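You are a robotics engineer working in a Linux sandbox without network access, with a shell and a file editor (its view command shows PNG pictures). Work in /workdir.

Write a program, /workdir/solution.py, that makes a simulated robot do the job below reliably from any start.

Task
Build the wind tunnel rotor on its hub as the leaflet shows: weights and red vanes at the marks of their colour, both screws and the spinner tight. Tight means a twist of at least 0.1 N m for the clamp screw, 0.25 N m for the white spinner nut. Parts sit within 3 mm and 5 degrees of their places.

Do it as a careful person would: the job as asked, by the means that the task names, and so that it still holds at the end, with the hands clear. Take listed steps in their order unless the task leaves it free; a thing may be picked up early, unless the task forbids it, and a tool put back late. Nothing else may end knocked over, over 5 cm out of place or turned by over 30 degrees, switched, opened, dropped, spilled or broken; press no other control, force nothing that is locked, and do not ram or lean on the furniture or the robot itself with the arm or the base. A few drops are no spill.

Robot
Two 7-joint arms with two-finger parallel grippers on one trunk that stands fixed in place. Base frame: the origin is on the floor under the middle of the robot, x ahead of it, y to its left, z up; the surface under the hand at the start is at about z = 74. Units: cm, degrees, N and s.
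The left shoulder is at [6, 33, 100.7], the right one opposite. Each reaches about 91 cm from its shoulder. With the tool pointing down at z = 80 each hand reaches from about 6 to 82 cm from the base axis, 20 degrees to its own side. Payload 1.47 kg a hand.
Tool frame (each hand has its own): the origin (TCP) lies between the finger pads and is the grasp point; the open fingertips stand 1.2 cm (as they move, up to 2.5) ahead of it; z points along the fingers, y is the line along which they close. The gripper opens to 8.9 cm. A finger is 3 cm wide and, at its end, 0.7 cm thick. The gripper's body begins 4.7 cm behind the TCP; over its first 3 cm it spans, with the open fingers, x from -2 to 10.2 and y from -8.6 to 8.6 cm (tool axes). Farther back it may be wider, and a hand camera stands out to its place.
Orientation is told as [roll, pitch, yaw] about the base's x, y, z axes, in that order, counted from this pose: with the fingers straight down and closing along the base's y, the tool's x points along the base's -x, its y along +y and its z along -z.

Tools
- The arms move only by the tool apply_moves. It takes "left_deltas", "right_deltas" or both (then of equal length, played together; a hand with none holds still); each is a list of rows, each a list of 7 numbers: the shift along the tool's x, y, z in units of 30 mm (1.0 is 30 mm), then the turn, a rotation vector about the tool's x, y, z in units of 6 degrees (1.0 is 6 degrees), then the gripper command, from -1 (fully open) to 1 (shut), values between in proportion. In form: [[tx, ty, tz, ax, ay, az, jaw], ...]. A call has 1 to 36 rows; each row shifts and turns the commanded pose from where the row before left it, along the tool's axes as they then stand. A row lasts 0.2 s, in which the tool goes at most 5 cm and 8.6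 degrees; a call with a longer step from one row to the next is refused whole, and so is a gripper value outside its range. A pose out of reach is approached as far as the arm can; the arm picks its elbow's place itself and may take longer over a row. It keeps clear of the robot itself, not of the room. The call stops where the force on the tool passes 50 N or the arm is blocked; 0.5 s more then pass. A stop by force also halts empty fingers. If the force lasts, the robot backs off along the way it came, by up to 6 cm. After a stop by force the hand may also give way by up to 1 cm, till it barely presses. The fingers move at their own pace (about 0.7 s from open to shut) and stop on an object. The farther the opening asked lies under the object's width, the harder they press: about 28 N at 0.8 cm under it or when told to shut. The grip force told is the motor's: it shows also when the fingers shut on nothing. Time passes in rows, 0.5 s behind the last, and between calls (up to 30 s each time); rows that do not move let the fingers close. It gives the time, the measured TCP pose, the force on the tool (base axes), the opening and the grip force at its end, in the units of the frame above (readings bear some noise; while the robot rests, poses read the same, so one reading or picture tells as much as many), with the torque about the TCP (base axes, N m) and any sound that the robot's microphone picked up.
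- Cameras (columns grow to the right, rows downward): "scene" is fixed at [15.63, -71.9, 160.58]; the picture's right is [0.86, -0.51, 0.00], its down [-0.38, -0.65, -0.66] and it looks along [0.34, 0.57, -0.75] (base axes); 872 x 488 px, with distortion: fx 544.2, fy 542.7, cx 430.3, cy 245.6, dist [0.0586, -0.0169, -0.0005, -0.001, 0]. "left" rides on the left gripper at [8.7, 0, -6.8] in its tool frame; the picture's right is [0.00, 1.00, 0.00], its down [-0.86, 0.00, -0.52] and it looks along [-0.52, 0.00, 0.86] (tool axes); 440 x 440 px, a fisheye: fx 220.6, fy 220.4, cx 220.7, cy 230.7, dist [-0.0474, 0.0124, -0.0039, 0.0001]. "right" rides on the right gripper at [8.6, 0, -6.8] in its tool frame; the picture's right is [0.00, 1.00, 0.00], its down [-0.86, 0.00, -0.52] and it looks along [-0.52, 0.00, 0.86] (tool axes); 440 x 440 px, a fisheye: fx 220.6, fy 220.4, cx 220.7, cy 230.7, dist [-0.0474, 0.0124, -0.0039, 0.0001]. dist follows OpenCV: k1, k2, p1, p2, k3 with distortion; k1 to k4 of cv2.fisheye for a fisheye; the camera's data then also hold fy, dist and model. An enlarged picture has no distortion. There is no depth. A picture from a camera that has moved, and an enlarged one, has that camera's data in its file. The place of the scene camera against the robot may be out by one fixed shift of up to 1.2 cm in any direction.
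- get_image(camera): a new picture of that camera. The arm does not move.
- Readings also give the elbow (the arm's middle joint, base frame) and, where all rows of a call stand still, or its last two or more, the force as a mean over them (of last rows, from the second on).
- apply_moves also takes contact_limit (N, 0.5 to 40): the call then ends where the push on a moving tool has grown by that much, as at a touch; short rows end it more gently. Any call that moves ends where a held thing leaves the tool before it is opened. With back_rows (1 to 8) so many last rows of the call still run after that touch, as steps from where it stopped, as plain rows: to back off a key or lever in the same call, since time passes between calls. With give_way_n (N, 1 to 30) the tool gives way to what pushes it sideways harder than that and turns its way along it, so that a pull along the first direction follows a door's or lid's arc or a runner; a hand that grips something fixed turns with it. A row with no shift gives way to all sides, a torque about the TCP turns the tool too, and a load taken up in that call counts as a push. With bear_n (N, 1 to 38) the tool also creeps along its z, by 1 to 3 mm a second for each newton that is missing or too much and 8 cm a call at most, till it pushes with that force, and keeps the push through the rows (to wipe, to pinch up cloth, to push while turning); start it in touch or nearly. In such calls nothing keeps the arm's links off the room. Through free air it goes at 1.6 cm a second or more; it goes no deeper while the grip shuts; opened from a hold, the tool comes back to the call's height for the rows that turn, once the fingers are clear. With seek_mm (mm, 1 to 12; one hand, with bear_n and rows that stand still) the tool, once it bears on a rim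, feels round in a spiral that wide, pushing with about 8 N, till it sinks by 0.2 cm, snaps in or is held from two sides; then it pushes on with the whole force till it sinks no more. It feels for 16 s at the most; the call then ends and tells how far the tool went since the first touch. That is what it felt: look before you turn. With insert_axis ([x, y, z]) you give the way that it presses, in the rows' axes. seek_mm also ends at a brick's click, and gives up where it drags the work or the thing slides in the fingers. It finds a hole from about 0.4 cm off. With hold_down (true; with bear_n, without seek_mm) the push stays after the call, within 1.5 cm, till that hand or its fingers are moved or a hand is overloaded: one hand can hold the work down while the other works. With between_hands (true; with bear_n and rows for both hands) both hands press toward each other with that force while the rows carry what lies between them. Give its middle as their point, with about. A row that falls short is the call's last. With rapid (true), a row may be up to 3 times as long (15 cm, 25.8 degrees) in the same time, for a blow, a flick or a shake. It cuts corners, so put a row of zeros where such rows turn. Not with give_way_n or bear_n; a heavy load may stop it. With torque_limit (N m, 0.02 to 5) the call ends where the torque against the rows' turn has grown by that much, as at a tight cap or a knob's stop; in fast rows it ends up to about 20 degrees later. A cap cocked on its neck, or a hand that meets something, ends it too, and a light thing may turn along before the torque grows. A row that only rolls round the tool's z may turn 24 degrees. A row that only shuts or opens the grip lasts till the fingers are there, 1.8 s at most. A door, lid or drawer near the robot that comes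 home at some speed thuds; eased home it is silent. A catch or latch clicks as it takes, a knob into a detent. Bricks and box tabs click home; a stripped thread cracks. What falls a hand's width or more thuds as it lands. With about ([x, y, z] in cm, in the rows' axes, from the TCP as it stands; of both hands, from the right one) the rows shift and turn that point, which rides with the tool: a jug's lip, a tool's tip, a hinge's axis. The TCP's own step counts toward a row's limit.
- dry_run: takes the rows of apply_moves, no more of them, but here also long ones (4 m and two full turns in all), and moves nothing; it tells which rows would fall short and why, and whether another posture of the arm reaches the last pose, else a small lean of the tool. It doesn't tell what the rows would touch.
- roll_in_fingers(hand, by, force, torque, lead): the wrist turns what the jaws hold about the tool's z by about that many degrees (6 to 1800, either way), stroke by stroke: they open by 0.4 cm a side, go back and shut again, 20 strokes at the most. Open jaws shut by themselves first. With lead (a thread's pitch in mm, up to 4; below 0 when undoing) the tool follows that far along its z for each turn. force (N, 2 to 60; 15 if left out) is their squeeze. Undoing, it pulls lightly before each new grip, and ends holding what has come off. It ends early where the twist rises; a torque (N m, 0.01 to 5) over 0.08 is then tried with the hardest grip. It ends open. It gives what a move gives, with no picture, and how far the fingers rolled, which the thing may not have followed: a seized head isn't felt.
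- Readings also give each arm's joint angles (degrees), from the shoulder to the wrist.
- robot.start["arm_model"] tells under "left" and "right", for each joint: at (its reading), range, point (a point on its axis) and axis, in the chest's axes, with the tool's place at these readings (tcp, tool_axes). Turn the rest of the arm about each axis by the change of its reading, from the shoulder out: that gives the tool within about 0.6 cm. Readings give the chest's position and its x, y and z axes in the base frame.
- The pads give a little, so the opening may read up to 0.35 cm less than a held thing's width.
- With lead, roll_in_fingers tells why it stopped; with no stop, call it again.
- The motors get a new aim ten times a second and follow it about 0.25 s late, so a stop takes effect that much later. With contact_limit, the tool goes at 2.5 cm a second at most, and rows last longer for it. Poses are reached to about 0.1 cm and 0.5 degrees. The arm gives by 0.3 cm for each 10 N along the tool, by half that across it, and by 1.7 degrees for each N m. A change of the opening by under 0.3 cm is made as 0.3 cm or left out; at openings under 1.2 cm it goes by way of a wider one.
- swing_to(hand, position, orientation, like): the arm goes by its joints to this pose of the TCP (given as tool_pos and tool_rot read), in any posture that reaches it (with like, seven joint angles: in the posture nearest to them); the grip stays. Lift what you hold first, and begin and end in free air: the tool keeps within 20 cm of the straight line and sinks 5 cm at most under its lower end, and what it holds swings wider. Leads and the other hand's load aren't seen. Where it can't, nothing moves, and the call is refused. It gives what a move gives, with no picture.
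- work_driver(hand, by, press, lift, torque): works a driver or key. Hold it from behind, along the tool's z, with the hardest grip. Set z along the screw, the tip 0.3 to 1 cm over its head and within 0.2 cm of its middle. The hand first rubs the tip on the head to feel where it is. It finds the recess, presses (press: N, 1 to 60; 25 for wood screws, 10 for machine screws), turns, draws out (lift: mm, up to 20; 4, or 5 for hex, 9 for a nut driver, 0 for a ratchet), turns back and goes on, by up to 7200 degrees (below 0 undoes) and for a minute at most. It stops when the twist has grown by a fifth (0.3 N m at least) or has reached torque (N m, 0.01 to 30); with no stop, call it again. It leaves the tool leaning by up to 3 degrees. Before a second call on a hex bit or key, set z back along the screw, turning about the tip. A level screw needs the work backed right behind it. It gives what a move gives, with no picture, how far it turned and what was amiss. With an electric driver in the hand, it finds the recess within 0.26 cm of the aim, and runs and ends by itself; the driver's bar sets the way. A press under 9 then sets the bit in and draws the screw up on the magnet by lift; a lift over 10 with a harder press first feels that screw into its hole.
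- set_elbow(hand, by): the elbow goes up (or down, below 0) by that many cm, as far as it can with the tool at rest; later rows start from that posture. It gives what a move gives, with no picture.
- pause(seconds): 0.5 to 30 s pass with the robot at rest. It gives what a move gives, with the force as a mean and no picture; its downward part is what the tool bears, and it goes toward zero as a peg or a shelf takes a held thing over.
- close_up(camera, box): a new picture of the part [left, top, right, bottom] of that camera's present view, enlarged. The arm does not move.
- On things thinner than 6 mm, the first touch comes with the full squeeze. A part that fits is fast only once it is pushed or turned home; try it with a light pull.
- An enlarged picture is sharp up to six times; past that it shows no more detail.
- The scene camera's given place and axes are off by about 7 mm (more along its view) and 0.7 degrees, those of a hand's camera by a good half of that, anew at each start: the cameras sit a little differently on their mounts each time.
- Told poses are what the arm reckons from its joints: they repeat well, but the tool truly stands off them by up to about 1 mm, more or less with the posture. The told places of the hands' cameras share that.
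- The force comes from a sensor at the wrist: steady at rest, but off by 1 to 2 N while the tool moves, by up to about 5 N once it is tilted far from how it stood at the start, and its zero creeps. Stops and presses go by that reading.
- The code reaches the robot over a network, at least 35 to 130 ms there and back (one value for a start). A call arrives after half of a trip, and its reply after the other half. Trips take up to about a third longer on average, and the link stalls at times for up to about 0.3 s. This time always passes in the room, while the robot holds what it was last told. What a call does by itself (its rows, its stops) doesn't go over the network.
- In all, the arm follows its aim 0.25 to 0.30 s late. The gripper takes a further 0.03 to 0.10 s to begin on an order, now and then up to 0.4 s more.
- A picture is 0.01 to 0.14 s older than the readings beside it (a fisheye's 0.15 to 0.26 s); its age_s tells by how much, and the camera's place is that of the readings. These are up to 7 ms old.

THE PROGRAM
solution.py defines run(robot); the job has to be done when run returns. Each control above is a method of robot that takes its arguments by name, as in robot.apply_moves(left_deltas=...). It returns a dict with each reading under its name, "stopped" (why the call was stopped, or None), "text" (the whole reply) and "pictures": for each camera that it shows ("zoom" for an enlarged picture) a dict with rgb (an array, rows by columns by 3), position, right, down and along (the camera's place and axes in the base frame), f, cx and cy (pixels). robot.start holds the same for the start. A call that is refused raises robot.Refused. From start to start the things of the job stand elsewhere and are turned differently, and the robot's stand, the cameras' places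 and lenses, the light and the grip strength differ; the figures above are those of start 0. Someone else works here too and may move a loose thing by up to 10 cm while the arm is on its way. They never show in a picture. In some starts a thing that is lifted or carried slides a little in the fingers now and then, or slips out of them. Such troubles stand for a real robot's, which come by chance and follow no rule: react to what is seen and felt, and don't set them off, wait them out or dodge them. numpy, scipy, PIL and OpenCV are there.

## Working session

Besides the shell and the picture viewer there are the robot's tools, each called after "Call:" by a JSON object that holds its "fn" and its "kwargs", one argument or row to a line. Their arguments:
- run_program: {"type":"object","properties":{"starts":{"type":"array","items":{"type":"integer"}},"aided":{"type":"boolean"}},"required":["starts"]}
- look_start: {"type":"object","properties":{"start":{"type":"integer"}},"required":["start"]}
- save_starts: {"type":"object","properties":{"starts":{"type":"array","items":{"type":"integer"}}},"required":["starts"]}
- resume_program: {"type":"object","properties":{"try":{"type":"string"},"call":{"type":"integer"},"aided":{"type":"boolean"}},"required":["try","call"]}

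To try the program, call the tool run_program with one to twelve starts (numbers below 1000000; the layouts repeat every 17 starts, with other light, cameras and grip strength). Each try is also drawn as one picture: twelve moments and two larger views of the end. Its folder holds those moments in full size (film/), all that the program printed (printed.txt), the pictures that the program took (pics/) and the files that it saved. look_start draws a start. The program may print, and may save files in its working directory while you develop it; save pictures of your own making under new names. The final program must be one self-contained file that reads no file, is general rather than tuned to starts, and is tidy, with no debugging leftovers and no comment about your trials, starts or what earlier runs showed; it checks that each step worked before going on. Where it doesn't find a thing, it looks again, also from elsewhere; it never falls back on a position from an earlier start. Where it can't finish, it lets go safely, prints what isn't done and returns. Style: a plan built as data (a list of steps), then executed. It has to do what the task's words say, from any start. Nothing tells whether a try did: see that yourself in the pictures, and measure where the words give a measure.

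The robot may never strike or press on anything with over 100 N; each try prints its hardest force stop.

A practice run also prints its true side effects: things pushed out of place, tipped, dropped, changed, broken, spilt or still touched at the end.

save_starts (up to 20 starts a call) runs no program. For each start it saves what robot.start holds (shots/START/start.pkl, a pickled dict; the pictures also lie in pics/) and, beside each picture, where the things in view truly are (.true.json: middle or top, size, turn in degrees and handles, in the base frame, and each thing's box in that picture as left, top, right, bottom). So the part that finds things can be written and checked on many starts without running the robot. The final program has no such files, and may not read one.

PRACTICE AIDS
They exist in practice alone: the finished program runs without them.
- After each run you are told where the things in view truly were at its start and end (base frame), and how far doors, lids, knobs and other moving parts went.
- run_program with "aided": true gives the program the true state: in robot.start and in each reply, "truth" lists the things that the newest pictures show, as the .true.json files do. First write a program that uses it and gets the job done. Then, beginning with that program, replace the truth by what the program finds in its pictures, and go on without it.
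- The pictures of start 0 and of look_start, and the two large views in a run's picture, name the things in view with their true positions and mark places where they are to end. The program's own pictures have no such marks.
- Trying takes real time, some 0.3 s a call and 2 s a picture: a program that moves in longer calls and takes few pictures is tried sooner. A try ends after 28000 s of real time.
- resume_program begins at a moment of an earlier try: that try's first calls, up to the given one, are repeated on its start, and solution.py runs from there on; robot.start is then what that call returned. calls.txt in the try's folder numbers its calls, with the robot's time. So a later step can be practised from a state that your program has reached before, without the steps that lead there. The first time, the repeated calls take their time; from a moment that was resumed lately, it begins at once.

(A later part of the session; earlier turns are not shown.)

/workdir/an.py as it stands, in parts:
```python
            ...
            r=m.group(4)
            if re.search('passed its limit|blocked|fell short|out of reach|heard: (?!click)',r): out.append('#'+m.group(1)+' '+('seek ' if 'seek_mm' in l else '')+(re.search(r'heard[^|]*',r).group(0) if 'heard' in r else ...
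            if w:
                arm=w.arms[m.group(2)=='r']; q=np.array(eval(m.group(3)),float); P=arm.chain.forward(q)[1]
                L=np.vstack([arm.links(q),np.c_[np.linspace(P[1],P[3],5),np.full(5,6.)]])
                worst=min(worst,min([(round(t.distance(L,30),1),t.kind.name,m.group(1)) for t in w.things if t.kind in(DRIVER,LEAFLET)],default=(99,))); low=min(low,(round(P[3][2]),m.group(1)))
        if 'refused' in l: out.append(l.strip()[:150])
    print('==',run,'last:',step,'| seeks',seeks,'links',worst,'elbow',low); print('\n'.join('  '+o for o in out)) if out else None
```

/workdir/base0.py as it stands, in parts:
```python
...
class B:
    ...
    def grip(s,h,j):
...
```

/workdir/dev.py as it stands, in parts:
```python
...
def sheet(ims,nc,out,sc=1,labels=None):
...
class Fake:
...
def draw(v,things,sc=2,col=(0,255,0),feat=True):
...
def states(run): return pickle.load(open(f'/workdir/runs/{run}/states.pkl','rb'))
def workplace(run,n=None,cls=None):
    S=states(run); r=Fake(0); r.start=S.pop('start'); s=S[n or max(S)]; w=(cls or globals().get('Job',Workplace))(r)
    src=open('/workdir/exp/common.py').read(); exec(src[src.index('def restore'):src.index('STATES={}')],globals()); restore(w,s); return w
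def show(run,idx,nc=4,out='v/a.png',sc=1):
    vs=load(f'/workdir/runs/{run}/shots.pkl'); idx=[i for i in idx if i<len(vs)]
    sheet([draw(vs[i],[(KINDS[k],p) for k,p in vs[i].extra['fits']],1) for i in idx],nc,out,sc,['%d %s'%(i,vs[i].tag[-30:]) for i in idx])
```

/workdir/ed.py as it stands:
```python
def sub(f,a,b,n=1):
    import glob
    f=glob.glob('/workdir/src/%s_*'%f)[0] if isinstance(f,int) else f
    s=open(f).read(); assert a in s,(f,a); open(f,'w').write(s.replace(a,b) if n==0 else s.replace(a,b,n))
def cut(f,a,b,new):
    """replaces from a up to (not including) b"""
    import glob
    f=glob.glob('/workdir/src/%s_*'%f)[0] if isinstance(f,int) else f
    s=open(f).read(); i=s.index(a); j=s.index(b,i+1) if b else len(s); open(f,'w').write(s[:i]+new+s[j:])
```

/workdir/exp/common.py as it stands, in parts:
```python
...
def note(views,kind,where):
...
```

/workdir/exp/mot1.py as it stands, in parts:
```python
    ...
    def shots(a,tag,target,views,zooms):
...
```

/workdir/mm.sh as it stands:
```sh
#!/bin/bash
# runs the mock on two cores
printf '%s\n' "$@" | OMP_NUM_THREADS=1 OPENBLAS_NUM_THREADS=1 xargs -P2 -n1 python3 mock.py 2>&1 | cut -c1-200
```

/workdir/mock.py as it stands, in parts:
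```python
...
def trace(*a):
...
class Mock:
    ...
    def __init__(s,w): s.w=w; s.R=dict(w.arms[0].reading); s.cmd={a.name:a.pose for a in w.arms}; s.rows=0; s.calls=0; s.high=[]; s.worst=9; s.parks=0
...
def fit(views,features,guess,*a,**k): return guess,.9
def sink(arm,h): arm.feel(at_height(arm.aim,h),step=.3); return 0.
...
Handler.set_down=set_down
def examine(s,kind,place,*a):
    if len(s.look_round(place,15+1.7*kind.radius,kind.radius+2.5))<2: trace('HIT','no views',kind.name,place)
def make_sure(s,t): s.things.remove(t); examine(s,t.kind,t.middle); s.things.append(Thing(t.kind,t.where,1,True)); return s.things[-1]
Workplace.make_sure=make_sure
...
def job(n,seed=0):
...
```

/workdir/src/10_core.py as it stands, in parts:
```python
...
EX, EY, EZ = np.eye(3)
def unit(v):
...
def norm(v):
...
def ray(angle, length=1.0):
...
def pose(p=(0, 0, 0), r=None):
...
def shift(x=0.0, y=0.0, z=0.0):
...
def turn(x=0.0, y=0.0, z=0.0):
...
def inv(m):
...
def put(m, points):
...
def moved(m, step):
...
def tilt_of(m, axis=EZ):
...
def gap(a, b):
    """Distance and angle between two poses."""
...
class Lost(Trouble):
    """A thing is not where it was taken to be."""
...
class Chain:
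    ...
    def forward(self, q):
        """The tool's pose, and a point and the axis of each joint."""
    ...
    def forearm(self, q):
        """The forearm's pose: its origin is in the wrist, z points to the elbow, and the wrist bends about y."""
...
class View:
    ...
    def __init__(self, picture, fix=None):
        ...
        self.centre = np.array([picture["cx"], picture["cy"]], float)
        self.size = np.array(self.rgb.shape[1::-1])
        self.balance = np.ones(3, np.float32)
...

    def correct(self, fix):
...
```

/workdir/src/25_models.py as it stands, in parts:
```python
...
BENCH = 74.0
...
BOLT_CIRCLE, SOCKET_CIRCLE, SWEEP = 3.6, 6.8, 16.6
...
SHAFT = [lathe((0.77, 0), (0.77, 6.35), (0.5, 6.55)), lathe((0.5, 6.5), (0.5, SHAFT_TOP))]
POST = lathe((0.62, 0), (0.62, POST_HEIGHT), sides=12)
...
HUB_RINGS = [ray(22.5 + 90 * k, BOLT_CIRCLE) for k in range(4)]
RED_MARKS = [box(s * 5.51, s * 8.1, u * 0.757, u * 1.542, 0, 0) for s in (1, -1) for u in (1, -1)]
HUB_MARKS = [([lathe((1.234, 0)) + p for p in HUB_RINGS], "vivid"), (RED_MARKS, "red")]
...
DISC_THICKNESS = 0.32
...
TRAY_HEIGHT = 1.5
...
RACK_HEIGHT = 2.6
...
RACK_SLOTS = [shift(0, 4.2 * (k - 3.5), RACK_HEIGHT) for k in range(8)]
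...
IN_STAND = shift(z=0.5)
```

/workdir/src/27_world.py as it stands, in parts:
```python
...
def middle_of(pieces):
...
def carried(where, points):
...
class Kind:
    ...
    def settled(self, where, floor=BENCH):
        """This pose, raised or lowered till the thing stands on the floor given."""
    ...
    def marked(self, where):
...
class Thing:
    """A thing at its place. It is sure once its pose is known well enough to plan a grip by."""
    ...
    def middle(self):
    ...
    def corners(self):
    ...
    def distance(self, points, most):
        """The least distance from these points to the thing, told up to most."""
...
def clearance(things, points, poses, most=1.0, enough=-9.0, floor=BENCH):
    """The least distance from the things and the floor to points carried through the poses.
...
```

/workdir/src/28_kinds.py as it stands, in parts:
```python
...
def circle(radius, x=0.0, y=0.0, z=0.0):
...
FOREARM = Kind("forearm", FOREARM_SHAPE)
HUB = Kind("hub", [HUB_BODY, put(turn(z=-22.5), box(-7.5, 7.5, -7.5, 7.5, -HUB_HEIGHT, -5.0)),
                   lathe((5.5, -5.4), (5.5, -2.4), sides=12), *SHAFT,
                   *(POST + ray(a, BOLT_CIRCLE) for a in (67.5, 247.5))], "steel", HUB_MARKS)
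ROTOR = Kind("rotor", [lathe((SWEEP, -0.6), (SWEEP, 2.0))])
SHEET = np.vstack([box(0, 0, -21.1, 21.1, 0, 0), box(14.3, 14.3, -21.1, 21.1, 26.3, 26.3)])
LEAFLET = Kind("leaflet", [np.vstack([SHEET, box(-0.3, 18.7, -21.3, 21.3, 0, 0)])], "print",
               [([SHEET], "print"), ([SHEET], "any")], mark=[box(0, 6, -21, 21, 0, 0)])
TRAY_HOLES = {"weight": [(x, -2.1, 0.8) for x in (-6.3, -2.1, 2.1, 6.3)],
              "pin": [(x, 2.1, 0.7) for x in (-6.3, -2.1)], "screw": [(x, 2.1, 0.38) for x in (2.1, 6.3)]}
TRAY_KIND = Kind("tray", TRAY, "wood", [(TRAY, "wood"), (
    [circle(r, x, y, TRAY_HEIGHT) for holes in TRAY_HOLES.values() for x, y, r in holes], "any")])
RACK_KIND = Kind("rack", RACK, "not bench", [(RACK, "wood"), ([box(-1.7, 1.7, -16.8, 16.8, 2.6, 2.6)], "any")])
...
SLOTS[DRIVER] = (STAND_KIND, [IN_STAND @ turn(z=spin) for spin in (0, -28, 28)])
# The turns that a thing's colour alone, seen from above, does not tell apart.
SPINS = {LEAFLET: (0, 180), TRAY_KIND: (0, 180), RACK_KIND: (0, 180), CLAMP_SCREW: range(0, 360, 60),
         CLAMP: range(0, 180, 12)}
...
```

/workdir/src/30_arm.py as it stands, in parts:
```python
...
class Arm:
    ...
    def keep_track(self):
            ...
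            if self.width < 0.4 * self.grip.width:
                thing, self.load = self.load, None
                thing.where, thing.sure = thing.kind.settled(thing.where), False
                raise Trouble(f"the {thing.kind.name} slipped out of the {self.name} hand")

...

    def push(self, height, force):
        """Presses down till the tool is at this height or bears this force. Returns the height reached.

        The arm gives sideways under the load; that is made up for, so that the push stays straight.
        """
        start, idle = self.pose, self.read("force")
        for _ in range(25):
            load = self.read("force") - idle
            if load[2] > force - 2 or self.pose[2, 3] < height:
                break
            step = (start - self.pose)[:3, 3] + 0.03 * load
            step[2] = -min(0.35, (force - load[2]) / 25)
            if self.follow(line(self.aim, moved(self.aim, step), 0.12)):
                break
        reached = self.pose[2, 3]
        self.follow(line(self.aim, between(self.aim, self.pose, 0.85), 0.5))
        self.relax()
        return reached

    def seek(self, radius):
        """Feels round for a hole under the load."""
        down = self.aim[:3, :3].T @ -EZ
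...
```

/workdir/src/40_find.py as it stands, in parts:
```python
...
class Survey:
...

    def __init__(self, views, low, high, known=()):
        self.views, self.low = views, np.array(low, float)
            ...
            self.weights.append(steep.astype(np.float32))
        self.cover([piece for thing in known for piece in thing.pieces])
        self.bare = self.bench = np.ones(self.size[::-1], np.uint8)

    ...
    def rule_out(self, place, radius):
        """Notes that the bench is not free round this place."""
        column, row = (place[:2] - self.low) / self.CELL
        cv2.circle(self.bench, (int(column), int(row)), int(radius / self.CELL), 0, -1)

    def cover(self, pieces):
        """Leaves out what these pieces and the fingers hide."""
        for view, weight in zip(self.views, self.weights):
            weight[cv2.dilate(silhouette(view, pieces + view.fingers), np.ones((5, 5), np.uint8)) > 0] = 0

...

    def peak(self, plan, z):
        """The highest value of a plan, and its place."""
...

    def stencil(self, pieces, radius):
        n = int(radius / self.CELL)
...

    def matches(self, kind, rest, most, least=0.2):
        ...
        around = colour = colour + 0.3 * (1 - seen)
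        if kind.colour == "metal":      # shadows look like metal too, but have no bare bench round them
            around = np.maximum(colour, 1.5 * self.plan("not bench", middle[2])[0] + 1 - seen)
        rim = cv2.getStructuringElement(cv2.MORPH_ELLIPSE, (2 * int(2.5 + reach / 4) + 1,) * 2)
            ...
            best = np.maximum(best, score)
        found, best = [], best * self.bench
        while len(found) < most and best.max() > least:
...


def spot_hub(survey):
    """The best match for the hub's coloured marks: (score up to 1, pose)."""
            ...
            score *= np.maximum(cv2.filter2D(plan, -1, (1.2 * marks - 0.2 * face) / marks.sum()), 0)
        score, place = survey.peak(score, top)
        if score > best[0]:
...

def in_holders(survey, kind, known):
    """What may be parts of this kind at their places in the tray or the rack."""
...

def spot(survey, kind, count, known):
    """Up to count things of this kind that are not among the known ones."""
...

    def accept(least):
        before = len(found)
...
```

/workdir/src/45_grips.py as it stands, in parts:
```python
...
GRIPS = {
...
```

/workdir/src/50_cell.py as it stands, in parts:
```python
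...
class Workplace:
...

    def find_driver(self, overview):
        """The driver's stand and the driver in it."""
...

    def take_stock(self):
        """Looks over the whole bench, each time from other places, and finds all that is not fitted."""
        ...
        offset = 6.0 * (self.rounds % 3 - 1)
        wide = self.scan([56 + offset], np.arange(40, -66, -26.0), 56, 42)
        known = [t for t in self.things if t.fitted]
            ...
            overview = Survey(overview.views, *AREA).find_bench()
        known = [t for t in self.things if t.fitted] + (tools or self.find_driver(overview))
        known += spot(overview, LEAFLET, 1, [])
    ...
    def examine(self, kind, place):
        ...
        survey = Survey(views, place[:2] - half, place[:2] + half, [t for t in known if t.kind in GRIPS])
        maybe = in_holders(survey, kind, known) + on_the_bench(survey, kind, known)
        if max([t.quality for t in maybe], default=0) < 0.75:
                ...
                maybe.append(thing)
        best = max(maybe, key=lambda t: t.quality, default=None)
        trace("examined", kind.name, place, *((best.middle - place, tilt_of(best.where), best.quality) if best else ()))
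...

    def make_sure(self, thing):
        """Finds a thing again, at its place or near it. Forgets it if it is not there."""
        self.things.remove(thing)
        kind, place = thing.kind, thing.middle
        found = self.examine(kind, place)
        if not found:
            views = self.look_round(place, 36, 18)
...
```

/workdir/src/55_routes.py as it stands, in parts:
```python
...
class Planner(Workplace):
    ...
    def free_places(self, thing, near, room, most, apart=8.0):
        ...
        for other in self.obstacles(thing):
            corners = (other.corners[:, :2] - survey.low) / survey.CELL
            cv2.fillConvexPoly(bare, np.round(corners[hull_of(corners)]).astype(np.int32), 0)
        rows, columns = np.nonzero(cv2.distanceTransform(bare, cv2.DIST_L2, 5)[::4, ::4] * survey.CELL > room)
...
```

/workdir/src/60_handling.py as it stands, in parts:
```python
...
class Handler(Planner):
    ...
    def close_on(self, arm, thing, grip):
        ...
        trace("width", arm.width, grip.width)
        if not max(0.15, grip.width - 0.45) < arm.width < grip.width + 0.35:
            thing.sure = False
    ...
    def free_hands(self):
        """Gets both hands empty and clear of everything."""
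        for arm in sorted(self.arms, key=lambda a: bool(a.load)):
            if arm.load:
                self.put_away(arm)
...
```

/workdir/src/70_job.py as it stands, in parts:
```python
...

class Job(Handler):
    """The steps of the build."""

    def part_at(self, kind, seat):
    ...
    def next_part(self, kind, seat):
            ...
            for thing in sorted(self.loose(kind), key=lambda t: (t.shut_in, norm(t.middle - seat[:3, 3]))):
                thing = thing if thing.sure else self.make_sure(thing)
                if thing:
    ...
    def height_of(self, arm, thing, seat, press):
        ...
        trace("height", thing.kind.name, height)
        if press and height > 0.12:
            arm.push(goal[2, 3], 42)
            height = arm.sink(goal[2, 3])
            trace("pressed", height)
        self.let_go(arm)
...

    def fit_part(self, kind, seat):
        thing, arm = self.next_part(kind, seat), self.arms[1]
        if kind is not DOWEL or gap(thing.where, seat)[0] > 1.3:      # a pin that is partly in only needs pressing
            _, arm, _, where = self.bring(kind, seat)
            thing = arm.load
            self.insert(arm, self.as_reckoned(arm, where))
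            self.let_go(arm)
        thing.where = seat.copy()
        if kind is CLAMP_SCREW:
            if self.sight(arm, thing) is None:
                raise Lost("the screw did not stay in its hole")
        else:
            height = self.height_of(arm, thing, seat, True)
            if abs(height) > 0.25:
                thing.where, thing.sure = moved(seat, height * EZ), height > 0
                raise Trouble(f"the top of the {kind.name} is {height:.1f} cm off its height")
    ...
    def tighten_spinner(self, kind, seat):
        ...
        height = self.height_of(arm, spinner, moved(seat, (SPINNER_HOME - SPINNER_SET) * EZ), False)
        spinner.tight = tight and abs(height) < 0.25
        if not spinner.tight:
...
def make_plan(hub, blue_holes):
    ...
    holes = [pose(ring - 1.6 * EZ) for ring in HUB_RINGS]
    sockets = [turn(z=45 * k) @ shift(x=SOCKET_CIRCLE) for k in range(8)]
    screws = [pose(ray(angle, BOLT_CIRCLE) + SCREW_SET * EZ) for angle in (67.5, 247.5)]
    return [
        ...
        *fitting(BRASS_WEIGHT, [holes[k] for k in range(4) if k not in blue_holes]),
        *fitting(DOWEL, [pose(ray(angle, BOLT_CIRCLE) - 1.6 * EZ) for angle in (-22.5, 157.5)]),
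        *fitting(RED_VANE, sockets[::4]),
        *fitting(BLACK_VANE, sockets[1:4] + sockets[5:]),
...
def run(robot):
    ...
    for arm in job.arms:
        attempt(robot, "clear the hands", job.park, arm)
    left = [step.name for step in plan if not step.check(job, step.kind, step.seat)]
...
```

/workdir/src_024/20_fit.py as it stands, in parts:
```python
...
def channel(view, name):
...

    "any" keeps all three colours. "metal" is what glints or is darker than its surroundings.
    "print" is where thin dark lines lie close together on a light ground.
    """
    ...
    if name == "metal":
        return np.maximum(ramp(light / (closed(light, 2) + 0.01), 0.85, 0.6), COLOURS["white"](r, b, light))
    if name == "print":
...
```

```bash
cd /workdir && python3 - <<'E'
from ed import *
# --- metal: only small white spots
sub(20,'''        return np.maximum(ramp(light / (closed(light, 2) + 0.01), 0.85, 0.6), COLOURS["white"](r, b, light))''',
'''        white = COLOURS["white"](r, b, light)
        glint = white - closed(closed(white, 2.5), 2.5, cv2.MORPH_OPEN)
        return np.maximum(ramp(light / (closed(light, 2) + 0.01), 0.85, 0.6), glint)
    if name == "clutter":
        return COLOURS["not bench"](r, b, light) * (1 - COLOURS["wood"](r, b, light))''')
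sub(20,'''    "any" keeps all three colours. "metal" is what glints or is darker than its surroundings.
    "print" is''','''    "any" keeps all three colours. "metal" is what glints or is darker than its surroundings.
    "clutter" is neither bench nor wood. "print" is''')
sub(40,'''but have no bare bench round them
            around = np.maximum(colour, 1.5 * self.plan("not bench", middle[2])[0] + 1 - seen)''','''but have no bare bench round them
            around = np.maximum(colour, 1.5 * self.plan("clutter", middle[2])[0] + 1 - seen)''')
sub(40,'''        if kind.colour == "metal":      # shadows look like metal too, but have no bare bench round them''',
'''        if kind.colour == "metal" and self.floor == BENCH:
            # Shadows look like metal too, but have no bare bench round them.''')
cut(40,'    def __init__(self, views, low, high, known=()):','        self.size','''    def __init__(self, views, low, high, known=(), floor=BENCH):
        self.views, self.low, self.floor = views, np.array(low, float), floor
''')
cut(40,'    def peak(self','    def stencil','''    def cells(self, points):
        return np.round((np.asarray(points)[..., :2] - self.low) / self.CELL).astype(np.int32)

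    def peaks(self, plan, z, apart):
        """The high values of a plan and their places, the highest first."""
        plan = plan.copy()
        while True:
            row, column = np.unravel_index(plan.argmax(), plan.shape)
            yield float(plan[row, column]), self.point(column, row, z)
            cv2.circle(plan, (int(column), int(row)), int(apart / self.CELL), 0, -1)

''')
cut(40,'        column, row = (place[:2] - self.low)','    def cover','''        cv2.circle(self.bench, self.cells(place).tolist(), int(radius / self.CELL), 0, -1)

''')
cut(40,'        found, best = [], best * self.bench','def spot_hub','''        peaks = itertools.islice(self.peaks(best * self.bench, middle[2], 1.2 + 0.3 * reach), most)
        return [(score, pose(place) @ turn(z=best_yaw.T[tuple(self.cells(place))]) @ pose(-middle) @ rest)
                for score, place in peaks if score > least]


''')
sub(40,'score, place = survey.peak(score, top)','score, place = next(survey.peaks(score, top, 1))')
sub(55,'''            corners = (other.corners[:, :2] - survey.low) / survey.CELL
            cv2.fillConvexPoly(bare, np.round(corners[hull_of(corners)]).astype(np.int32), 0)''','''            cv2.fillConvexPoly(bare, cv2.convexHull(survey.cells(other.corners)), 0)''')
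# --- driver search
cut(50,'    def find_driver','    def take_stock','''    def stand_at(self, place):
        """Looks for the driver's stand under this place."""
        arm = self.arms[int(place[1] < 0)]
        views = [view for side in (-90, 90)
                 for view in self.look(arm, place, slant(arm.bearing(place) + side, 75), 36, 13)]
        tried = []
        for _, top in Survey(views, place[:2] - 20, place[:2] + 20).matches(DRIVER, shift(z=BENCH) @ IN_STAND, 1):
            for spin in range(0, 180, 30):
                guess = top @ turn(z=spin) @ inv(IN_STAND)
                tried.append(Thing(STAND_KIND, *fit(views, STAND_KIND.features, guess, (1, 1, 0, 0, 0, 15), 0.8, 1.2)))
        stand = max(tried, key=lambda t: t.quality, default=None)
        note(views, STAND_KIND, stand.where) if stand else None
        trace("stand", place, stand and stand.quality)
        return stand if stand and stand.quality > 0.35 else None

    def find_driver(self, overview):
        """The driver's stand and the driver in it."""
        height = BENCH + 16
        orange = cv2.GaussianBlur(overview.plan("orange", height)[0], (0, 0), 8)
        places = (place for _, place in itertools.islice(overview.peaks(orange, height, 15), 3))
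        stand = next(filter(None, map(self.stand_at, places)), None)
        return [stand, Thing(DRIVER, stand.where @ IN_STAND)] if stand else []

''')
cut(50,'        wide = self.scan([56','        known = [t for t in self.things if t.fitted] + (tools','''        near, far = (self.scan([x + offset], np.arange(40, -66, -26.0)[::way], 56, 42) for x, way in ((56, -1), (80, 1)))
        wide = {arm: near[arm] + far[arm] for arm in self.arms}
        known = [t for t in self.things if t.fitted]
        for arm in self.arms if not known else ():
            arm.balance[:] = white_balance(near[arm])
        overview = Survey(sum(wide.values(), []), *AREA).find_bench()
        tools = self.loose(STAND_KIND) + self.loose(DRIVER) if known and self.loose(DRIVER) else []
        if not known:
            tall = self.find_driver(overview) + spot(overview, LEAFLET, 1, [])
            self.find_hub([Survey(views, *AREA) for views in near.values()], tall)
            for arm in self.arms:
                for view in wide[arm]:
                    view.correct(arm.fix)
            overview = Survey(overview.views, *AREA).find_bench()
''')
# --- loose grips
sub(60,'''        if not max(0.15, grip.width - 0.45) < arm.width < grip.width + 0.35:''','''        under, over = (0.6 * grip.width, grip.play - 0.3) if grip.loose else (0.45, 0.35)
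        if not max(0.15, grip.width - under) < arm.width < grip.width + over:''')
# --- rocking push
cut(30,'    def push(self','        reached = self.pose','''    def push(self, height, force):
        """Presses down till the tool is at this height or bears this force. Returns the height reached.

        The arm gives sideways under the load; that is made up for, so that the push stays straight.
        What sticks under the full force is rocked a little, as it may be cocked in its hole.
        """
        start, idle, sways = self.pose, self.read("force"), [0, 45]
        for _ in range(30):
            load = self.read("force") - idle
            stuck = load[2] > force - 2
            if self.pose[2, 3] < height or stuck and not sways:
                break
            step = (start - self.pose)[:3, 3] + 0.03 * load
            step[2] = -min(0.35, (force - load[2]) / 25)
            path = line(self.aim, moved(self.aim, step), 0.12)
            if stuck:
                first = sways.pop()
                path += through([path[-1], *(moved(path[-1], ray(first + a, 0.15)) for a in (0, 180, 90, 270)), path[-1]], 0.1)
            if self.follow(path):
                break
''')
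sub(70,'''        if press and height > 0.12:
            arm.push(goal[2, 3], 42)
            height = arm.sink(goal[2, 3])
            trace("pressed", height)''','''        for _ in range(2 if press else 0):
            if height > 0.12:
                arm.push(goal[2, 3] - 0.05, 42)
                height = arm.sink(goal[2, 3])
                trace("pressed", height)''')
sub(70,'''            if abs(height) > 0.25:
                thing.where''','''            if not is_home(height):
                thing.where''')
sub(70,'tight and abs(height) < 0.25','tight and is_home(height)')
sub(70,'''

class Job(''','''

def is_home(height):
    """Whether a part is in its seat, by how far above its due height its top is felt."""
    return -0.5 < height < 0.25


class Job(''')
E
grep -n "peak(" src/*.py t*.py mock.py | head; (python3 t17.py 024_start14 024_start1 024_start2 024_start3 024_start5 024_start6 > o1.txt &  python3 t17.py 024_start7 024_start8 024_start11  024_start15 024_start16 021_start10 021_start12 > o2.txt; wait); cat o1.txt o2.txt | sed -E 's/sta.*spi[0-9]+//'
```

```text
t10.py:5:    _,p=S.peak(cv2.GaussianBlur(S.plan('orange',90)[0],(0,0),8),90); p[2]=85
024_ blu79 blu59 bra67 bra66 dow77 dow68!(27,-37 e55.2) scr56 scr84 cpu20 MB 239
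024_ blu100 blu73 bra100 bra73 dow77 dow73 scr67 scr66 cpu22 MB 262
024_ blu68 blu54 bra77 bra64 dow60 dow74 scr64 scr73 cpu20 MB 317
024_ blu100 blu55 bra69 bra60 dow57 dow80 scr57 scr85 cpu24 MB 317
024_ blu80 blu66 bra92 bra27 dow80 dow76 scr71 scr74 cpu23 MB 317
024_ blu71 blu61 bra44 bra40 dow58 dow86!(73,-34 e57.5) scr66 scr90 cpu19 MB 344
024_ blu69 blu56 bra70 bra70 dow75 dow91!(75,-28 e63.7) scr72 scr90 cpu24 MB 254
024_ blu78 blu67 bra67 bra38 dow68 dow55 scr55 scr91 cpu23 MB 307
024_ blu73 blu78 bra94 bra63 dow74 dow68 scr60 scr60 cpu24 MB 312
024_ blu92 blu87 bra57 bra57 dow75 dow77!(73,-32 e58.9) scr72 scr72 cpu18 MB 312
024_ blu54 blu47 bra67 bra64 dow61 dow50 scr60 scr80 cpu18 MB 313
021_ blu93 blu67 bra97 bra67 dow68 dow73 scr72 scr66 cpu18 MB 313
021_!(32,-77 e99.0) blu82 blu64 bra71 bra69 dow84 dow76 scr66 scr65 cpu18 MB 327
```

```bash
cd /workdir && python3 - <<'E'
from ed import *
sub(28,'''# The turns that a thing's colour alone''','''# The heights of the tops that a part may fall onto, and the spots on them that could be taken for a part.
LEDGES = {TRAY_KIND: TRAY_HEIGHT, RACK_KIND: RACK_HEIGHT, HUB: 0, CLAMP: DISC_THICKNESS}
SOCKET = box(-1.1, 1.1, -0.7, 0.7, 0, 0)
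SPOTS = {TRAY_KIND: [circle(r, x, y) for holes in TRAY_HOLES.values() for x, y, r in holes],
         RACK_KIND: [SOCKET + slot[1, 3] * EY for slot in RACK_SLOTS],
         HUB: [*HUB_MARKS[0][0], *RED_MARKS, *(circle(0.8) + place for place in PIN_HOLES),
               *(put(socket, SOCKET) for socket in SOCKETS)],
         CLAMP: [hole * (1, 1, 0) for hole in DISC_HOLES]}
# The turns that a thing's colour alone''')
sub(25,'''RED_MARKS =''','''PIN_HOLES = [ray(angle, BOLT_CIRCLE) for angle in (-22.5, 157.5)]
POSTS = [ray(angle, BOLT_CIRCLE) for angle in (67.5, 247.5)]
SOCKETS = [turn(z=45 * k) @ shift(x=SOCKET_CIRCLE) for k in range(8)]
RED_MARKS =''')
sub(28,'''*SHAFT,
                   *(POST + ray(a, BOLT_CIRCLE) for a in (67.5, 247.5))], "steel"''','''*SHAFT, *(POST + place for place in POSTS)], "steel"''')
sub(70,'''    sockets = [turn(z=45 * k) @ shift(x=SOCKET_CIRCLE) for k in range(8)]
    screws = [pose(ray(angle, BOLT_CIRCLE) + SCREW_SET * EZ) for angle in (67.5, 247.5)]''','''    screws = [pose(post + SCREW_SET * EZ) for post in POSTS]''')
sub(70,'[pose(ray(angle, BOLT_CIRCLE) - 1.6 * EZ) for angle in (-22.5, 157.5)]','[pose(hole - 1.6 * EZ) for hole in PIN_HOLES]')
sub(70,'sockets[','SOCKETS[',0)
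sub(40,'''        self.cover([piece for thing in known for piece in thing.pieces])
''','''        self.cover(known)
''')
cut(40,'    def cover','        for view, weight in zip(self.views, self.weights):\n            weight[','''    def cover(self, things):
        """Leaves out what the fingers and these things hide; of wooden things, only their holes."""
        pieces = [piece for thing in things if thing.kind not in (TRAY_KIND, RACK_KIND) for piece in thing.pieces]
        for thing in (t for t in things if t.kind in LEDGES):
            pieces += placed(thing.where @ shift(z=LEDGES[thing.kind] + 0.1), SPOTS[thing.kind])
        pieces = [piece for piece in pieces if piece[:, 2].max() > self.floor + 0.05]
''')
cut(40,'def in_holders','def spot(survey','''def is_at_rest(thing, known):
    """Whether a thing lies on something without being sunk into it."""
    def room(things):
        return clearance(things, thing.kind.skin, [thing.where])
    return thing.kind not in GRIPS or room(known) < 0.7 and room([t for t in known if t.kind in LEDGES]) > -0.5


def in_holders(survey, kind, known, seats=()):
    """What may be parts of this kind at their places in the tray or the rack, or in these seats."""
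    holder, slots = SLOTS.get(kind, (None, []))
    places = [*seats, *(thing.where @ slot for thing in known if thing.kind is holder for slot in slots)]
    freedom = (0.4, 0.4, 0, 0, 0, 8) if kind is DRIVER else (0.1, 0.1, 0, 0, 0, 0 if kind.round else 2)
    return [weigh(survey.views, kind, where, freedom, 0, known) for where in places
            if is_new(Thing(kind, where), known) and presence(survey.views, kind.colour, kind.marked(where)) > 0.2]


def lying_about(survey, kind, known, propped=False):
    """What may be things of this kind lying on the survey's floor, flat or propped up by something."""
    matches = [match for rest in kind.rests for match in survey.matches(kind, kind.settled(rest, survey.floor), 3)]
    freedom, search = ((1, 1, 2, 15, 15, 15), 2.0) if propped else ((1, 1, 0, 0, 0, 10), 2.5 if kind is LEAFLET else 0.6)
    things = []
    for (score, where), spin in itertools.product(matches, SPINS.get(kind, (0,))):
        centre = pose(middle_of(kind.marked(where)))
        where = centre @ turn(z=spin) @ inv(centre) @ where
        faces_away = kind is LEAFLET and where[:2, 0] @ unit(where[:2, 3]) < 0.4
        if score > 0.55 * max(s for s, _ in matches) and not faces_away and is_new(Thing(kind, where), known):
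            thing = weigh(survey.views, kind, where, freedom, search, known)
            thing.quality = thing.quality * min(1.0, 0.3 + 1.3 * score) - 0.08 * propped
            things += [thing] if is_at_rest(thing, known) else []
    return things


def on_ledges(views, kind, known):
    """What may be parts of this kind that have fallen onto the tray, the rack, the hub or the disc."""
    things = []
    for bearer in (t for t in known if t.kind in LEDGES and kind in GRIPS):
        seeing = [view for view in views if silhouette(view, bearer.pieces, 0.1).any()]
        middle, half = bearer.middle[:2], bearer.kind.radius + 2 * kind.radius
        if len(seeing) > 1:
            survey = Survey(seeing, middle - half, middle + half, known, bearer.where[2, 3] + LEDGES[bearer.kind])
            things += lying_about(survey, kind, known) + lying_about(survey, kind, known, propped=True)
    return things


''')
cut(40,'    def accept(least):',None,'''    def accept(least, sure_from=0.45):
        before = len(found)
        for thing in sorted(maybe, key=lambda t: -t.quality):
            if len(found) < count and thing.quality > least and is_new(thing, known + found):
                thing.sure = thing.quality > sure_from and tilt_of(thing.where) < 1 and kind is not CLAMP
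                found.append(thing)
                survey.cover([thing])
        return len(found) > before

    accept(0.5)
    while len(found) < count:
        maybe += lying_about(survey, kind, known + found)
        if not accept(0.25):
            maybe += on_ledges(survey.views, kind, known + found)
            accept(0.3, sure_from=1)
            break
    return found
''')
cut(50,'    def examine','        best = max(maybe','''    def examine(self, kind, place, seats=()):
        """Looks closely at a place. Returns the thing of this kind that is there, if any."""
        views = self.look_round(place, 15 + 1.7 * kind.radius, kind.radius + 2.5)
        if len(views) < 2:
            return None
        half, known = kind.radius + 6, self.obstacles()
        survey = Survey(views, place[:2] - half, place[:2] + half, [t for t in known if t.kind is not HUB])
        maybe = in_holders(survey, kind, known, seats) + lying_about(survey, kind, known)
        if max([t.quality for t in maybe], default=0) < 0.75:
            maybe += lying_about(survey, kind, known, propped=True) + on_ledges(views, kind, known)
''')
sub(50,'''    def make_sure(self, thing):
        """Finds a thing again, at its place or near it. Forgets it if it is not there."""''','''    def make_sure(self, thing, *seats):
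        """Finds a thing again: at its place, in a seat right under it or near by. Forgets it if it is not there."""''')
sub(50,'''        found = self.examine(kind, place)
''','''        above = [place - put(seat, kind.middle) for seat in seats]
        found = self.examine(kind, place, [s for s, d in zip(seats, above) if norm(d[:2]) < 2 and d[2] > -0.3])
''')
sub(50,'''    def make_sure(''','''    def reckon_falls(self):
        """Takes what was lost in mid-air to have fallen straight down."""
        for thing in (t for t in self.obstacles() if not t.sure and not t.fitted):
            while clearance(self.obstacles(thing), thing.kind.skin, [thing.where]) > 0.3:
                thing.where = moved(thing.where, -0.3 * EZ)

    def make_sure(''')
sub(30,'''                thing, self.load = self.load, None
                thing.where, thing.sure = thing.kind.settled(thing.where), False
''','''                thing, self.load = self.load, None
                thing.sure = False
''')
sub(60,'''        """Gets both hands empty and clear of everything."""
''','''        """Gets both hands empty and clear of everything."""
        self.reckon_falls()
''')
open('src/60_handling.py','a').write('''
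    def give_up_load(self, arm):
        """The last resort: sets the load down by feel, right where it is."""
        if arm.load:
            arm.sink(BENCH)
            self.let_go(arm)
''')
sub(70,'''        attempt(robot, "clear the hands", job.park, arm)''','''        attempt(robot, "let go", job.give_up_load, arm)
        attempt(robot, "clear the hands", job.park, arm)''')
cut(70,'    def fit_part','        else:\n            height = self','''    def fit_part(self, kind, seat):
        thing, arm = self.next_part(kind, seat), self.arms[1]
        if not is_in(thing, seat):
            _, arm, _, where = self.bring(kind, seat)
            thing = arm.load
            self.insert(arm, self.as_reckoned(arm, where))
            self.let_go(arm)
        thing.where = seat.copy()
        if kind is CLAMP_SCREW:
            if not thing.sure and self.sight(arm, thing) is None:
                raise Lost("the screw did not stay in its hole")
''')
sub(70,'''

class Job(''','''

def is_in(thing, seat):
    """Whether a part is so far in its seat that it needs pressing at the most."""
    return gap(thing.where, seat)[0] < (1.3 if thing.kind is DOWEL else 0.25) and tilt_of(thing.where) < 5


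class Job(''')
E
sed -i 's/on_the_bench/lying_about/g' t*.py mock.py
(python3 t17.py 024_start14 024_start1 024_start2 024_start3 024_start5 024_start6 > o1.txt &  python3 t17.py 024_start7 024_start8 024_start11  024_start15 024_start16 021_start10 021_start12 > o2.txt; wait); cat o1.txt o2.txt | sed -E 's/ sta.*gre[0-9]+//'
```

```text
024_start14 26 red86 red83 bla82 bla82 bla79 bla94 bla91 bla90 spi88 blu79 blu59 bra67 bra66 dow77 dow56 scr56 scr84 cpu19 MB 242
024_start1 24 lea68 cla100 rac73 tra68 yel97 gre98 red79 red91 bla78 bla74 bla72 bla93 bla88 bla50 spi85 blu100 blu73 bra100 bra73 dow77 dow73 scr67 scr66 cpu22 MB 271
024_start2 26 red82 red82 bla73 bla69 bla68 bla63 bla91 bla77 spi72 blu68 blu54 bra77 bra64 dow60 dow74 scr64 scr73 cpu19 MB 319
024_start3 26 red80 red83 bla77 bla75 bla72 bla69 bla89 bla88 spi77 blu100 blu55 bra69 bra60 dow57 dow80 scr57 scr85 cpu24 MB 319
024_start5 26 red78 red75 bla91 bla88 bla76 bla72 bla71 bla49 spi80 blu80 blu66 bra92 bra27 dow80 dow76 scr71 scr74 cpu23 MB 319
024_start6 26 red81 red76 bla82 bla80 bla77 bla95 bla91 bla86 spi87 blu71 blu61 bra44 bra40 dow58 dow65 scr66 scr90 cpu19 MB 344
024_start7 26 red82 red92 bla80 bla74 bla72 bla93 bla93 bla47 spi72 blu69 blu56 bra70 bra70 dow75 dow74 scr72 scr90 cpu24 MB 254
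024_start8 26 red96 red93 bla82 bla82 bla76 bla75 bla73 bla77 spi90 blu78 blu67 bra67 bra38 dow68 dow55 scr55 scr91 cpu32 MB 306
024_start11 26 red87 red73 bla83 bla80 bla78 bla69 bla52 bla81 spi84 blu73 blu78 bra94 bra63 dow74 dow68 scr60 scr60 cpu23 MB 312
024_start15 26 red72 red71 bla73 bla69 bla61 bla87 bla84 bla81 spi74 blu92 blu87 bra57 bra57 dow75 dow73 scr72 scr72 cpu18 MB 312
024_start16 26 red91 red90 bla79 bla73 bla95 bla94 bla94 bla60 spi88 blu54 blu47 bra67 bra64 dow61 dow50 scr60 scr80 cpu18 MB 312
021_start10 26 red88 red88 bla90 bla89 bla87 bla85 bla91 bla85 spi78 blu93 blu67 bra97 bra67 dow68 dow73 scr72 scr66 cpu18 MB 312
021_start12 26 red90 red86 bla86 bla85 bla84 bla77 bla93 bla92 spi85!(32,-77 e99.0) blu82 blu64 bra71 bra69 dow84 dow76 scr66 scr65 cpu19 MB 327
```

```bash
cd /workdir && sed -i 's/            thing = thing if thing.sure else self.make_sure(thing)\n                if thing/XX/' src/70_job.py && python3 - <<'E'
from ed import *
sub(70,'thing if thing.sure else self.make_sure(thing)','thing if thing.sure else self.make_sure(thing, seat)')
exec(open('dev.py').read())
ims=[]
for run in sorted(glob.glob('runs/02[14]*')):
    run=run[5:]
    try: S=states(run); w=workplace(run,min(k for k in S if k!='start'))
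    except Exception as e: continue
    for t in w.things:
        if t.kind in GRIPS and (t.kind is not DRIVER) and abs(t.corners[:,2].min()-74)<.05:
            for b in w.things:
                if b.kind in LEDGES and b is not t:
                    c=clearance([b],t.kind.skin,[t.where],floor=0)
                    if c<-.15:
                        print(run,t.kind.name,b.kind.name,round(c,2),t.middle)
                        if run in('024_start1','024_start8') and c<-.4:
                            vs=[v for v in load(f'runs/{run}/shots.pkl')[:42] if 'scan' in v.tag][5:]
                            for v in best_views(vs,t.middle,2): ims.append(draw(v,[(t.kind,t.where),(b.kind,b.where)],1,feat=False))
sheet(ims,4,'v/a.png')
E
```

```text
021_start1 black vane hub -0.78 [ 48.844 -26.88   74.884]
021_start8 black vane rack -1.15 [ 60.616 -61.947  75.186]
024_start1 black vane hub -0.79 [ 48.856 -26.867  74.884]
024_start16 black vane rack -0.2 [ 69.88  -31.179  74.884]
024_start5 black vane rack -0.22 [ 79.529 -37.509  74.884]
024_start5 black vane rack -0.2 [ 44.933 -44.82   74.884]
024_start8 black vane rack -1.16 [ 60.605 -61.929  75.186]
```

View /workdir/v/a.png

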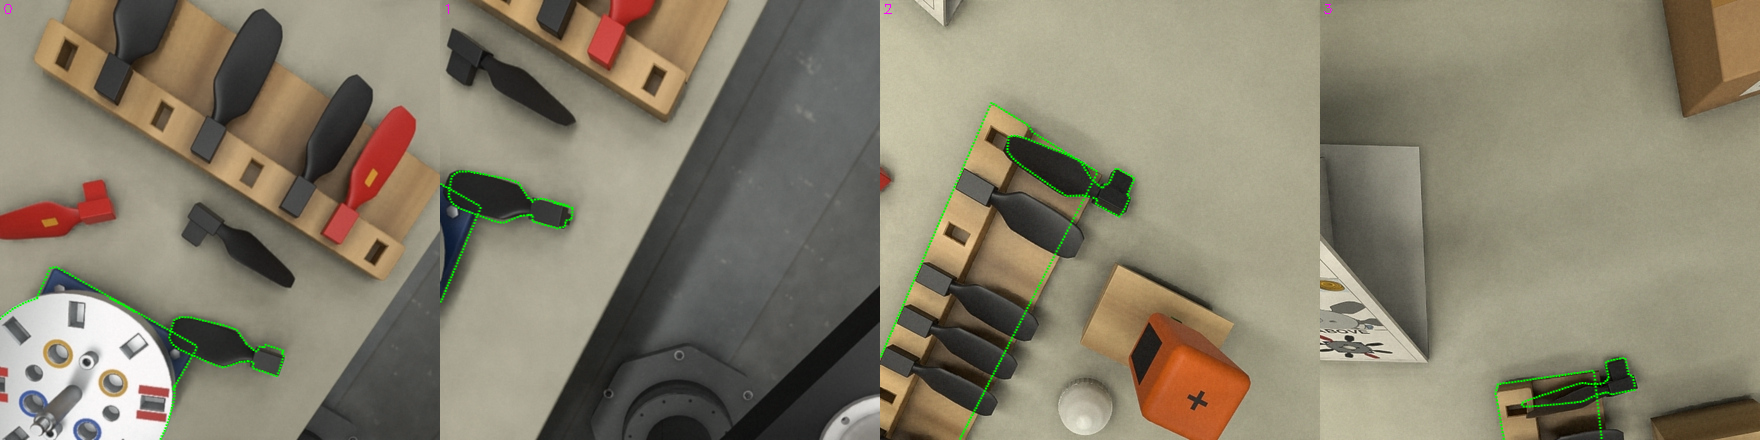

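```bash
cd /workdir && python3 - <<'E'
from ed import *
cut(40,'def is_at_rest','def in_holders','''def is_at_rest(thing, known):
    """Whether a thing lies on something, and is not a round part that is sunk into it."""
    def room(things):
        return clearance(things, thing.kind.skin, [thing.where])
    return room(known) < 0.7 and not (thing.kind.round and room([t for t in known if t.kind in LEDGES]) < -0.5)


''')
cut('an.py',"            if w:\n","        if 'refused'",'''            if w:
                arm=w.arms[m.group(2)=='r']; q=np.array(eval(m.group(3)),float); P=arm.chain.forward(q)[1]
                L=carried(arm.chain.forearm(q),FOREARM.skin)
                worst=min(worst,min([(round(t.distance(L,8),1),t.kind.name,m.group(1)) for t in w.things if t.kind in(DRIVER,LEAFLET)],default=(99,))); low=min(low,(round(P[3][2]),m.group(1)))
''')
sub('an.py',"'passed its limit|","'leant|passed its limit|")
sub('an.py',"for o in out))","for o in out[:int(sys.argv[2]) if len(sys.argv)>2 else 14]))")
sub('exp/common.py',"            s.n+=1;","            if s.n>globals().get('MAXN',1600) or time.time()-T0>globals().get('MAXR',5000): raise KeyError('stop')\n            s.n+=1;")
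E
./mm.sh 1 2 5 8 13:1 10:2
```

```text
Traceback (most recent call last):
  File "/workdir/mock.py", line 85, in <module>
    for a in sys.argv[1:]: play(a)
                           ~~~~^^^
  File "/workdir/mock.py", line 75, in play
    with contextlib.redirect_stdout(None): execute(r,w,plan)
                                           ~~~~~~~^^^^^^^^^^
  File "/workdir/src/70_job.py", line 239, in execute
    if attempt(robot, step.name, step.action, job, step.kind, step.seat):
       ~~~~~~~^^^^^^^^^^^^^^^^^^^^^^^^^^^^^^^^^^^^^^^^^^^^^^^^^^^^^^^^^^
  File "/workdir/src/70_job.py", line 222, in attempt
    action(*arguments)
    ~~~~~~^^^^^^^^^^^^
  File "/workdir/src/70_job.py", line 86, in fit_part
    thing, arm = self.next_part(kind, seat), self.arms[1]
                 ~~~~~~~~~~~~~~^^^^^^^^^^^^
  File "/workdir/src/70_job.py", line 40, in next_part
    thing = thing if thing.sure else self.make_sure(thing, seat)
                                     ~~~~~~~~~~~~~~^^^^^^^^^^^^^
TypeError: make_sure() takes 2 positional arguments but 3 were given
Traceback (most recent call last):
  File "/workdir/mock.py", line 85, in <module>
    for a in sys.argv[1:]: play(a)
                           ~~~~^^^
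  File "/workdir/mock.py", line 75, in play
    with contextlib.redirect_stdout(None): execute(r,w,plan)
                                           ~~~~~~~^^^^^^^^^^
  File "/workdir/src/70_job.py", line 239, in execute
    if attempt(robot, step.name, step.action, job, step.kind, step.seat):
       ~~~~~~~^^^^^^^^^^^^^^^^^^^^^^^^^^^^^^^^^^^^^^^^^^^^^^^^^^^^^^^^^^
  File "/workdir/src/70_job.py", line 222, in attempt
    action(*arguments)
    ~~~~~~^^^^^^^^^^^^
  File "/workdir/src/70_job.py", line 86, in fit_part
    thing, arm = self.next_part(kind, seat), self.arms[1]
                 ~~~~~~~~~~~~~~^^^^^^^^^^^^
  File "/workdir/src/70_job.py", line 40, in next_part
    thing = thing if thing.sure else self.make_sure(thing, seat)
                                     ~~~~~~~~~~~~~~^^^^^^^^^^^^^
TypeError: make_sure() takes 2 positional arguments but 3 were given
Traceback (most recent call last):
  File "/workdir/mock.py", line 85, in <module>
    for a in sys.argv[1:]: play(a)
                           ~~~~^^^
  File "/workdir/mock.py", line 75, in play
    with contextlib.redirect_stdout(None): execute(r,w,plan)
                                           ~~~~~~~^^^^^^^^^^
  File "/workdir/src/70_job.py", line 239, in execute
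    if attempt(robot, step.name, step.action, job, step.kind, step.seat):
       ~~~~~~~^^^^^^^^^^^^^^^^^^^^^^^^^^^^^^^^^^^^^^^^^^^^^^^^^^^^^^^^^^
  File "/workdir/src/70_job.py", line 222, in attempt
    action(*arguments)
    ~~~~~~^^^^^^^^^^^^
  File "/workdir/src/70_job.py", line 86, in fit_part
    thing, arm = self.next_part(kind, seat), self.arms[1]
                 ~~~~~~~~~~~~~~^^^^^^^^^^^^
  File "/workdir/src/70_job.py", line 40, in next_part
    thing = thing if thing.sure else self.make_sure(thing, seat)
                                     ~~~~~~~~~~~~~~^^^^^^^^^^^^^
TypeError: make_sure() takes 2 positional arguments but 3 were given
Traceback (most recent call last):
  File "/workdir/mock.py", line 85, in <module>
    for a in sys.argv[1:]: play(a)
                           ~~~~^^^
  File "/workdir/mock.py", line 75, in play
    with contextlib.redirect_stdout(None): execute(r,w,plan)
                                           ~~~~~~~^^^^^^^^^^
  File "/workdir/src/70_job.py", line 239, in execute
    if attempt(robot, step.name, step.action, job, step.kind, step.seat):
       ~~~~~~~^^^^^^^^^^^^^^^^^^^^^^^^^^^^^^^^^^^^^^^^^^^^^^^^^^^^^^^^^^
  File "/workdir/src/70_job.py", line 222, in attempt
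    action(*arguments)
    ~~~~~~^^^^^^^^^^^^
  File "/workdir/src/70_job.py", line 86, in fit_part
    thing, arm = self.next_part(kind, seat), self.arms[1]
                 ~~~~~~~~~~~~~~^^^^^^^^^^^^
  File "/workdir/src/70_job.py", line 40, in next_part
    thing = thing if thing.sure else self.make_sure(thing, seat)
                                     ~~~~~~~~~~~~~~^^^^^^^^^^^^^
TypeError: make_sure() takes 2 positional arguments but 3 were given
Traceback (most recent call last):
  File "/workdir/mock.py", line 85, in <module>
    for a in sys.argv[1:]: play(a)
                           ~~~~^^^
  File "/workdir/mock.py", line 75, in play
    with contextlib.redirect_stdout(None): execute(r,w,plan)
                                           ~~~~~~~^^^^^^^^^^
  File "/workdir/src/70_job.py", line 239, in execute
    if attempt(robot, step.name, step.action, job, step.kind, step.seat):
       ~~~~~~~^^^^^^^^^^^^^^^^^^^^^^^^^^^^^^^^^^^^^^^^^^^^^^^^^^^^^^^^^^
  File "/workdir/src/70_job.py", line 222, in attempt
    action(*arguments)
    ~~~~~~^^^^^^^^^^^^
  File "/workdir/src/70_job.py", line 86, in fit_part
    thing, arm = self.next_part(kind, seat), self.arms[1]
                 ~~~~~~~~~~~~~~^^^^^^^^^^^^
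  File "/workdir/src/70_job.py", line 40, in next_part
    thing = thing if thing.sure else self.make_sure(thing, seat)
                                     ~~~~~~~~~~~~~~^^^^^^^^^^^^^
TypeError: make_sure() takes 2 positional arguments but 3 were given
Traceback (most recent call last):
  File "/workdir/mock.py", line 85, in <module>
    for a in sys.argv[1:]: play(a)
                           ~~~~^^^
  File "/workdir/mock.py", line 75, in play
    with contextlib.redirect_stdout(None): execute(r,w,plan)
                                           ~~~~~~~^^^^^^^^^^
  File "/workdir/src/70_job.py", line 239, in execute
    if attempt(robot, step.name, step.action, job, step.kind, step.seat):
       ~~~~~~~^^^^^^^^^^^^^^^^^^^^^^^^^^^^^^^^^^^^^^^^^^^^^^^^^^^^^^^^^^
  File "/workdir/src/70_job.py", line 222, in attempt
    action(*arguments)
    ~~~~~~^^^^^^^^^^^^
  File "/workdir/src/70_job.py", line 86, in fit_part
    thing, arm = self.next_part(kind, seat), self.arms[1]
                 ~~~~~~~~~~~~~~^^^^^^^^^^^^
  File "/workdir/src/70_job.py", line 40, in next_part
    thing = thing if thing.sure else self.make_sure(thing, seat)
                                     ~~~~~~~~~~~~~~^^^^^^^^^^^^^
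TypeError: make_sure() takes 2 positional arguments but 3 were given
```

```bash
cd /workdir && sed -i 's/python3 mock.py 2>&1 | cut -c1-200/python3 mock.py 2>\&1 | cut -c1-200 | awk "!s[\\$0]++" | head -60/' mm.sh && sed -i -E 's/def make_sure\(([a-z]+),([a-z]+)\)/def make_sure(\1,\2,*a)/' mock.py && grep -n "def make_sure" mock.py && ./mm.sh 1 2 5 8 13:1 10:2; cat > t30.py <<'E'
# the poses of the wide scan
exec(open('dev.py').read())
w=Job(Fake(1))
for a in w.arms: a.aim=a.home
for x in (50,56,62,74,80,86):
  for y in (40,-12,-64):
    arm=w.arms[int(y<0)]; p=w.vantage(arm,np.array([x,y,74.]),EZ,56,()); print(x,y,p is not None and (p[:3,3].round(),round(tilt_of(p,-EZ)),(p@arm.camera)[:3,3].round()))
E
python3 t30.py
```

```text
44:def make_sure(s,t,*a): s.things.remove(t); examine(s,t.kind,t.middle); s.things.append(Thing(t.kind,t.where,1,True)); return s.things[-1]
1 FAIL fit black vane 2 40s calls 203 rows 2356 swings 9 aside 2 forearm 5.0 high [ 6. 11.] 
    red vane 2: no clear way -1.10 x1 
    red vane 2: there is no clear way for the left arm x1 
    black vane 2: no clear way -4.29 x5 
    black vane 2: there is no clear way for the right arm x5
2 ok 64s calls 381 rows 4351 swings 16 aside 1 forearm 5.0 high [ 7. 12.]
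5 ok 51s calls 368 rows 4258 swings 12 aside 1 forearm 5.0 high [ 6. 13.]
8 ok 60s calls 396 rows 4560 swings 16 aside 2 forearm 5.0 high [ 6. 13.]
13:1 ok 62s calls 360 rows 4102 swings 13 aside 1 forearm 4.3 high [ 6. 13.]
10:2 ok 59s calls 380 rows 4344 swings 17 aside 2 forearm 5.0 high [ 6. 13.]
50 40 (array([ 41.,  38., 121.]), 15, array([ 47.,  40., 130.]))
50 -12 (array([ 41.,  -9., 121.]), 15, array([ 47., -11., 130.]))
50 -64 (array([ 42., -58., 121.]), 15, array([ 48., -62., 130.]))
56 40 (array([ 47.,  39., 121.]), 15, array([ 53.,  40., 130.]))
56 -12 (array([ 47.,  -8., 121.]), 15, array([ 53., -11., 130.]))
56 -64 (array([ 48., -59., 121.]), 15, array([ 54., -62., 130.]))
62 40 (array([ 53.,  39., 121.]), 15, array([ 59.,  40., 130.]))
62 -12 (array([ 53.,  -8., 121.]), 15, array([ 59., -11., 130.]))
62 -64 (array([ 54., -59., 121.]), 15, array([ 59., -63., 130.]))
74 40 (array([ 65.,  39., 121.]), 15, array([ 71.,  40., 130.]))
74 -12 (array([ 65., -15., 121.]), 15, array([ 71., -13., 130.]))
74 -64 (array([ 74., -58., 119.]), 30, array([ 78., -57., 129.]))
80 40 (array([ 78.,  40., 120.]), 30, array([ 82.,  40., 130.]))
80 -12 (array([ 68., -15., 119.]), 30, array([ 73., -14., 129.]))
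80 -64 (array([ 69., -59., 119.]), 30, array([ 73., -61., 129.]))
86 40 (array([ 74.,  39., 119.]), 30, array([ 78.,  39., 129.]))
86 -12 (array([ 74., -15., 119.]), 30, array([ 78., -14., 129.]))
86 -64 (array([ 76., -53., 118.]), 30, array([ 80., -51., 128.]))
```

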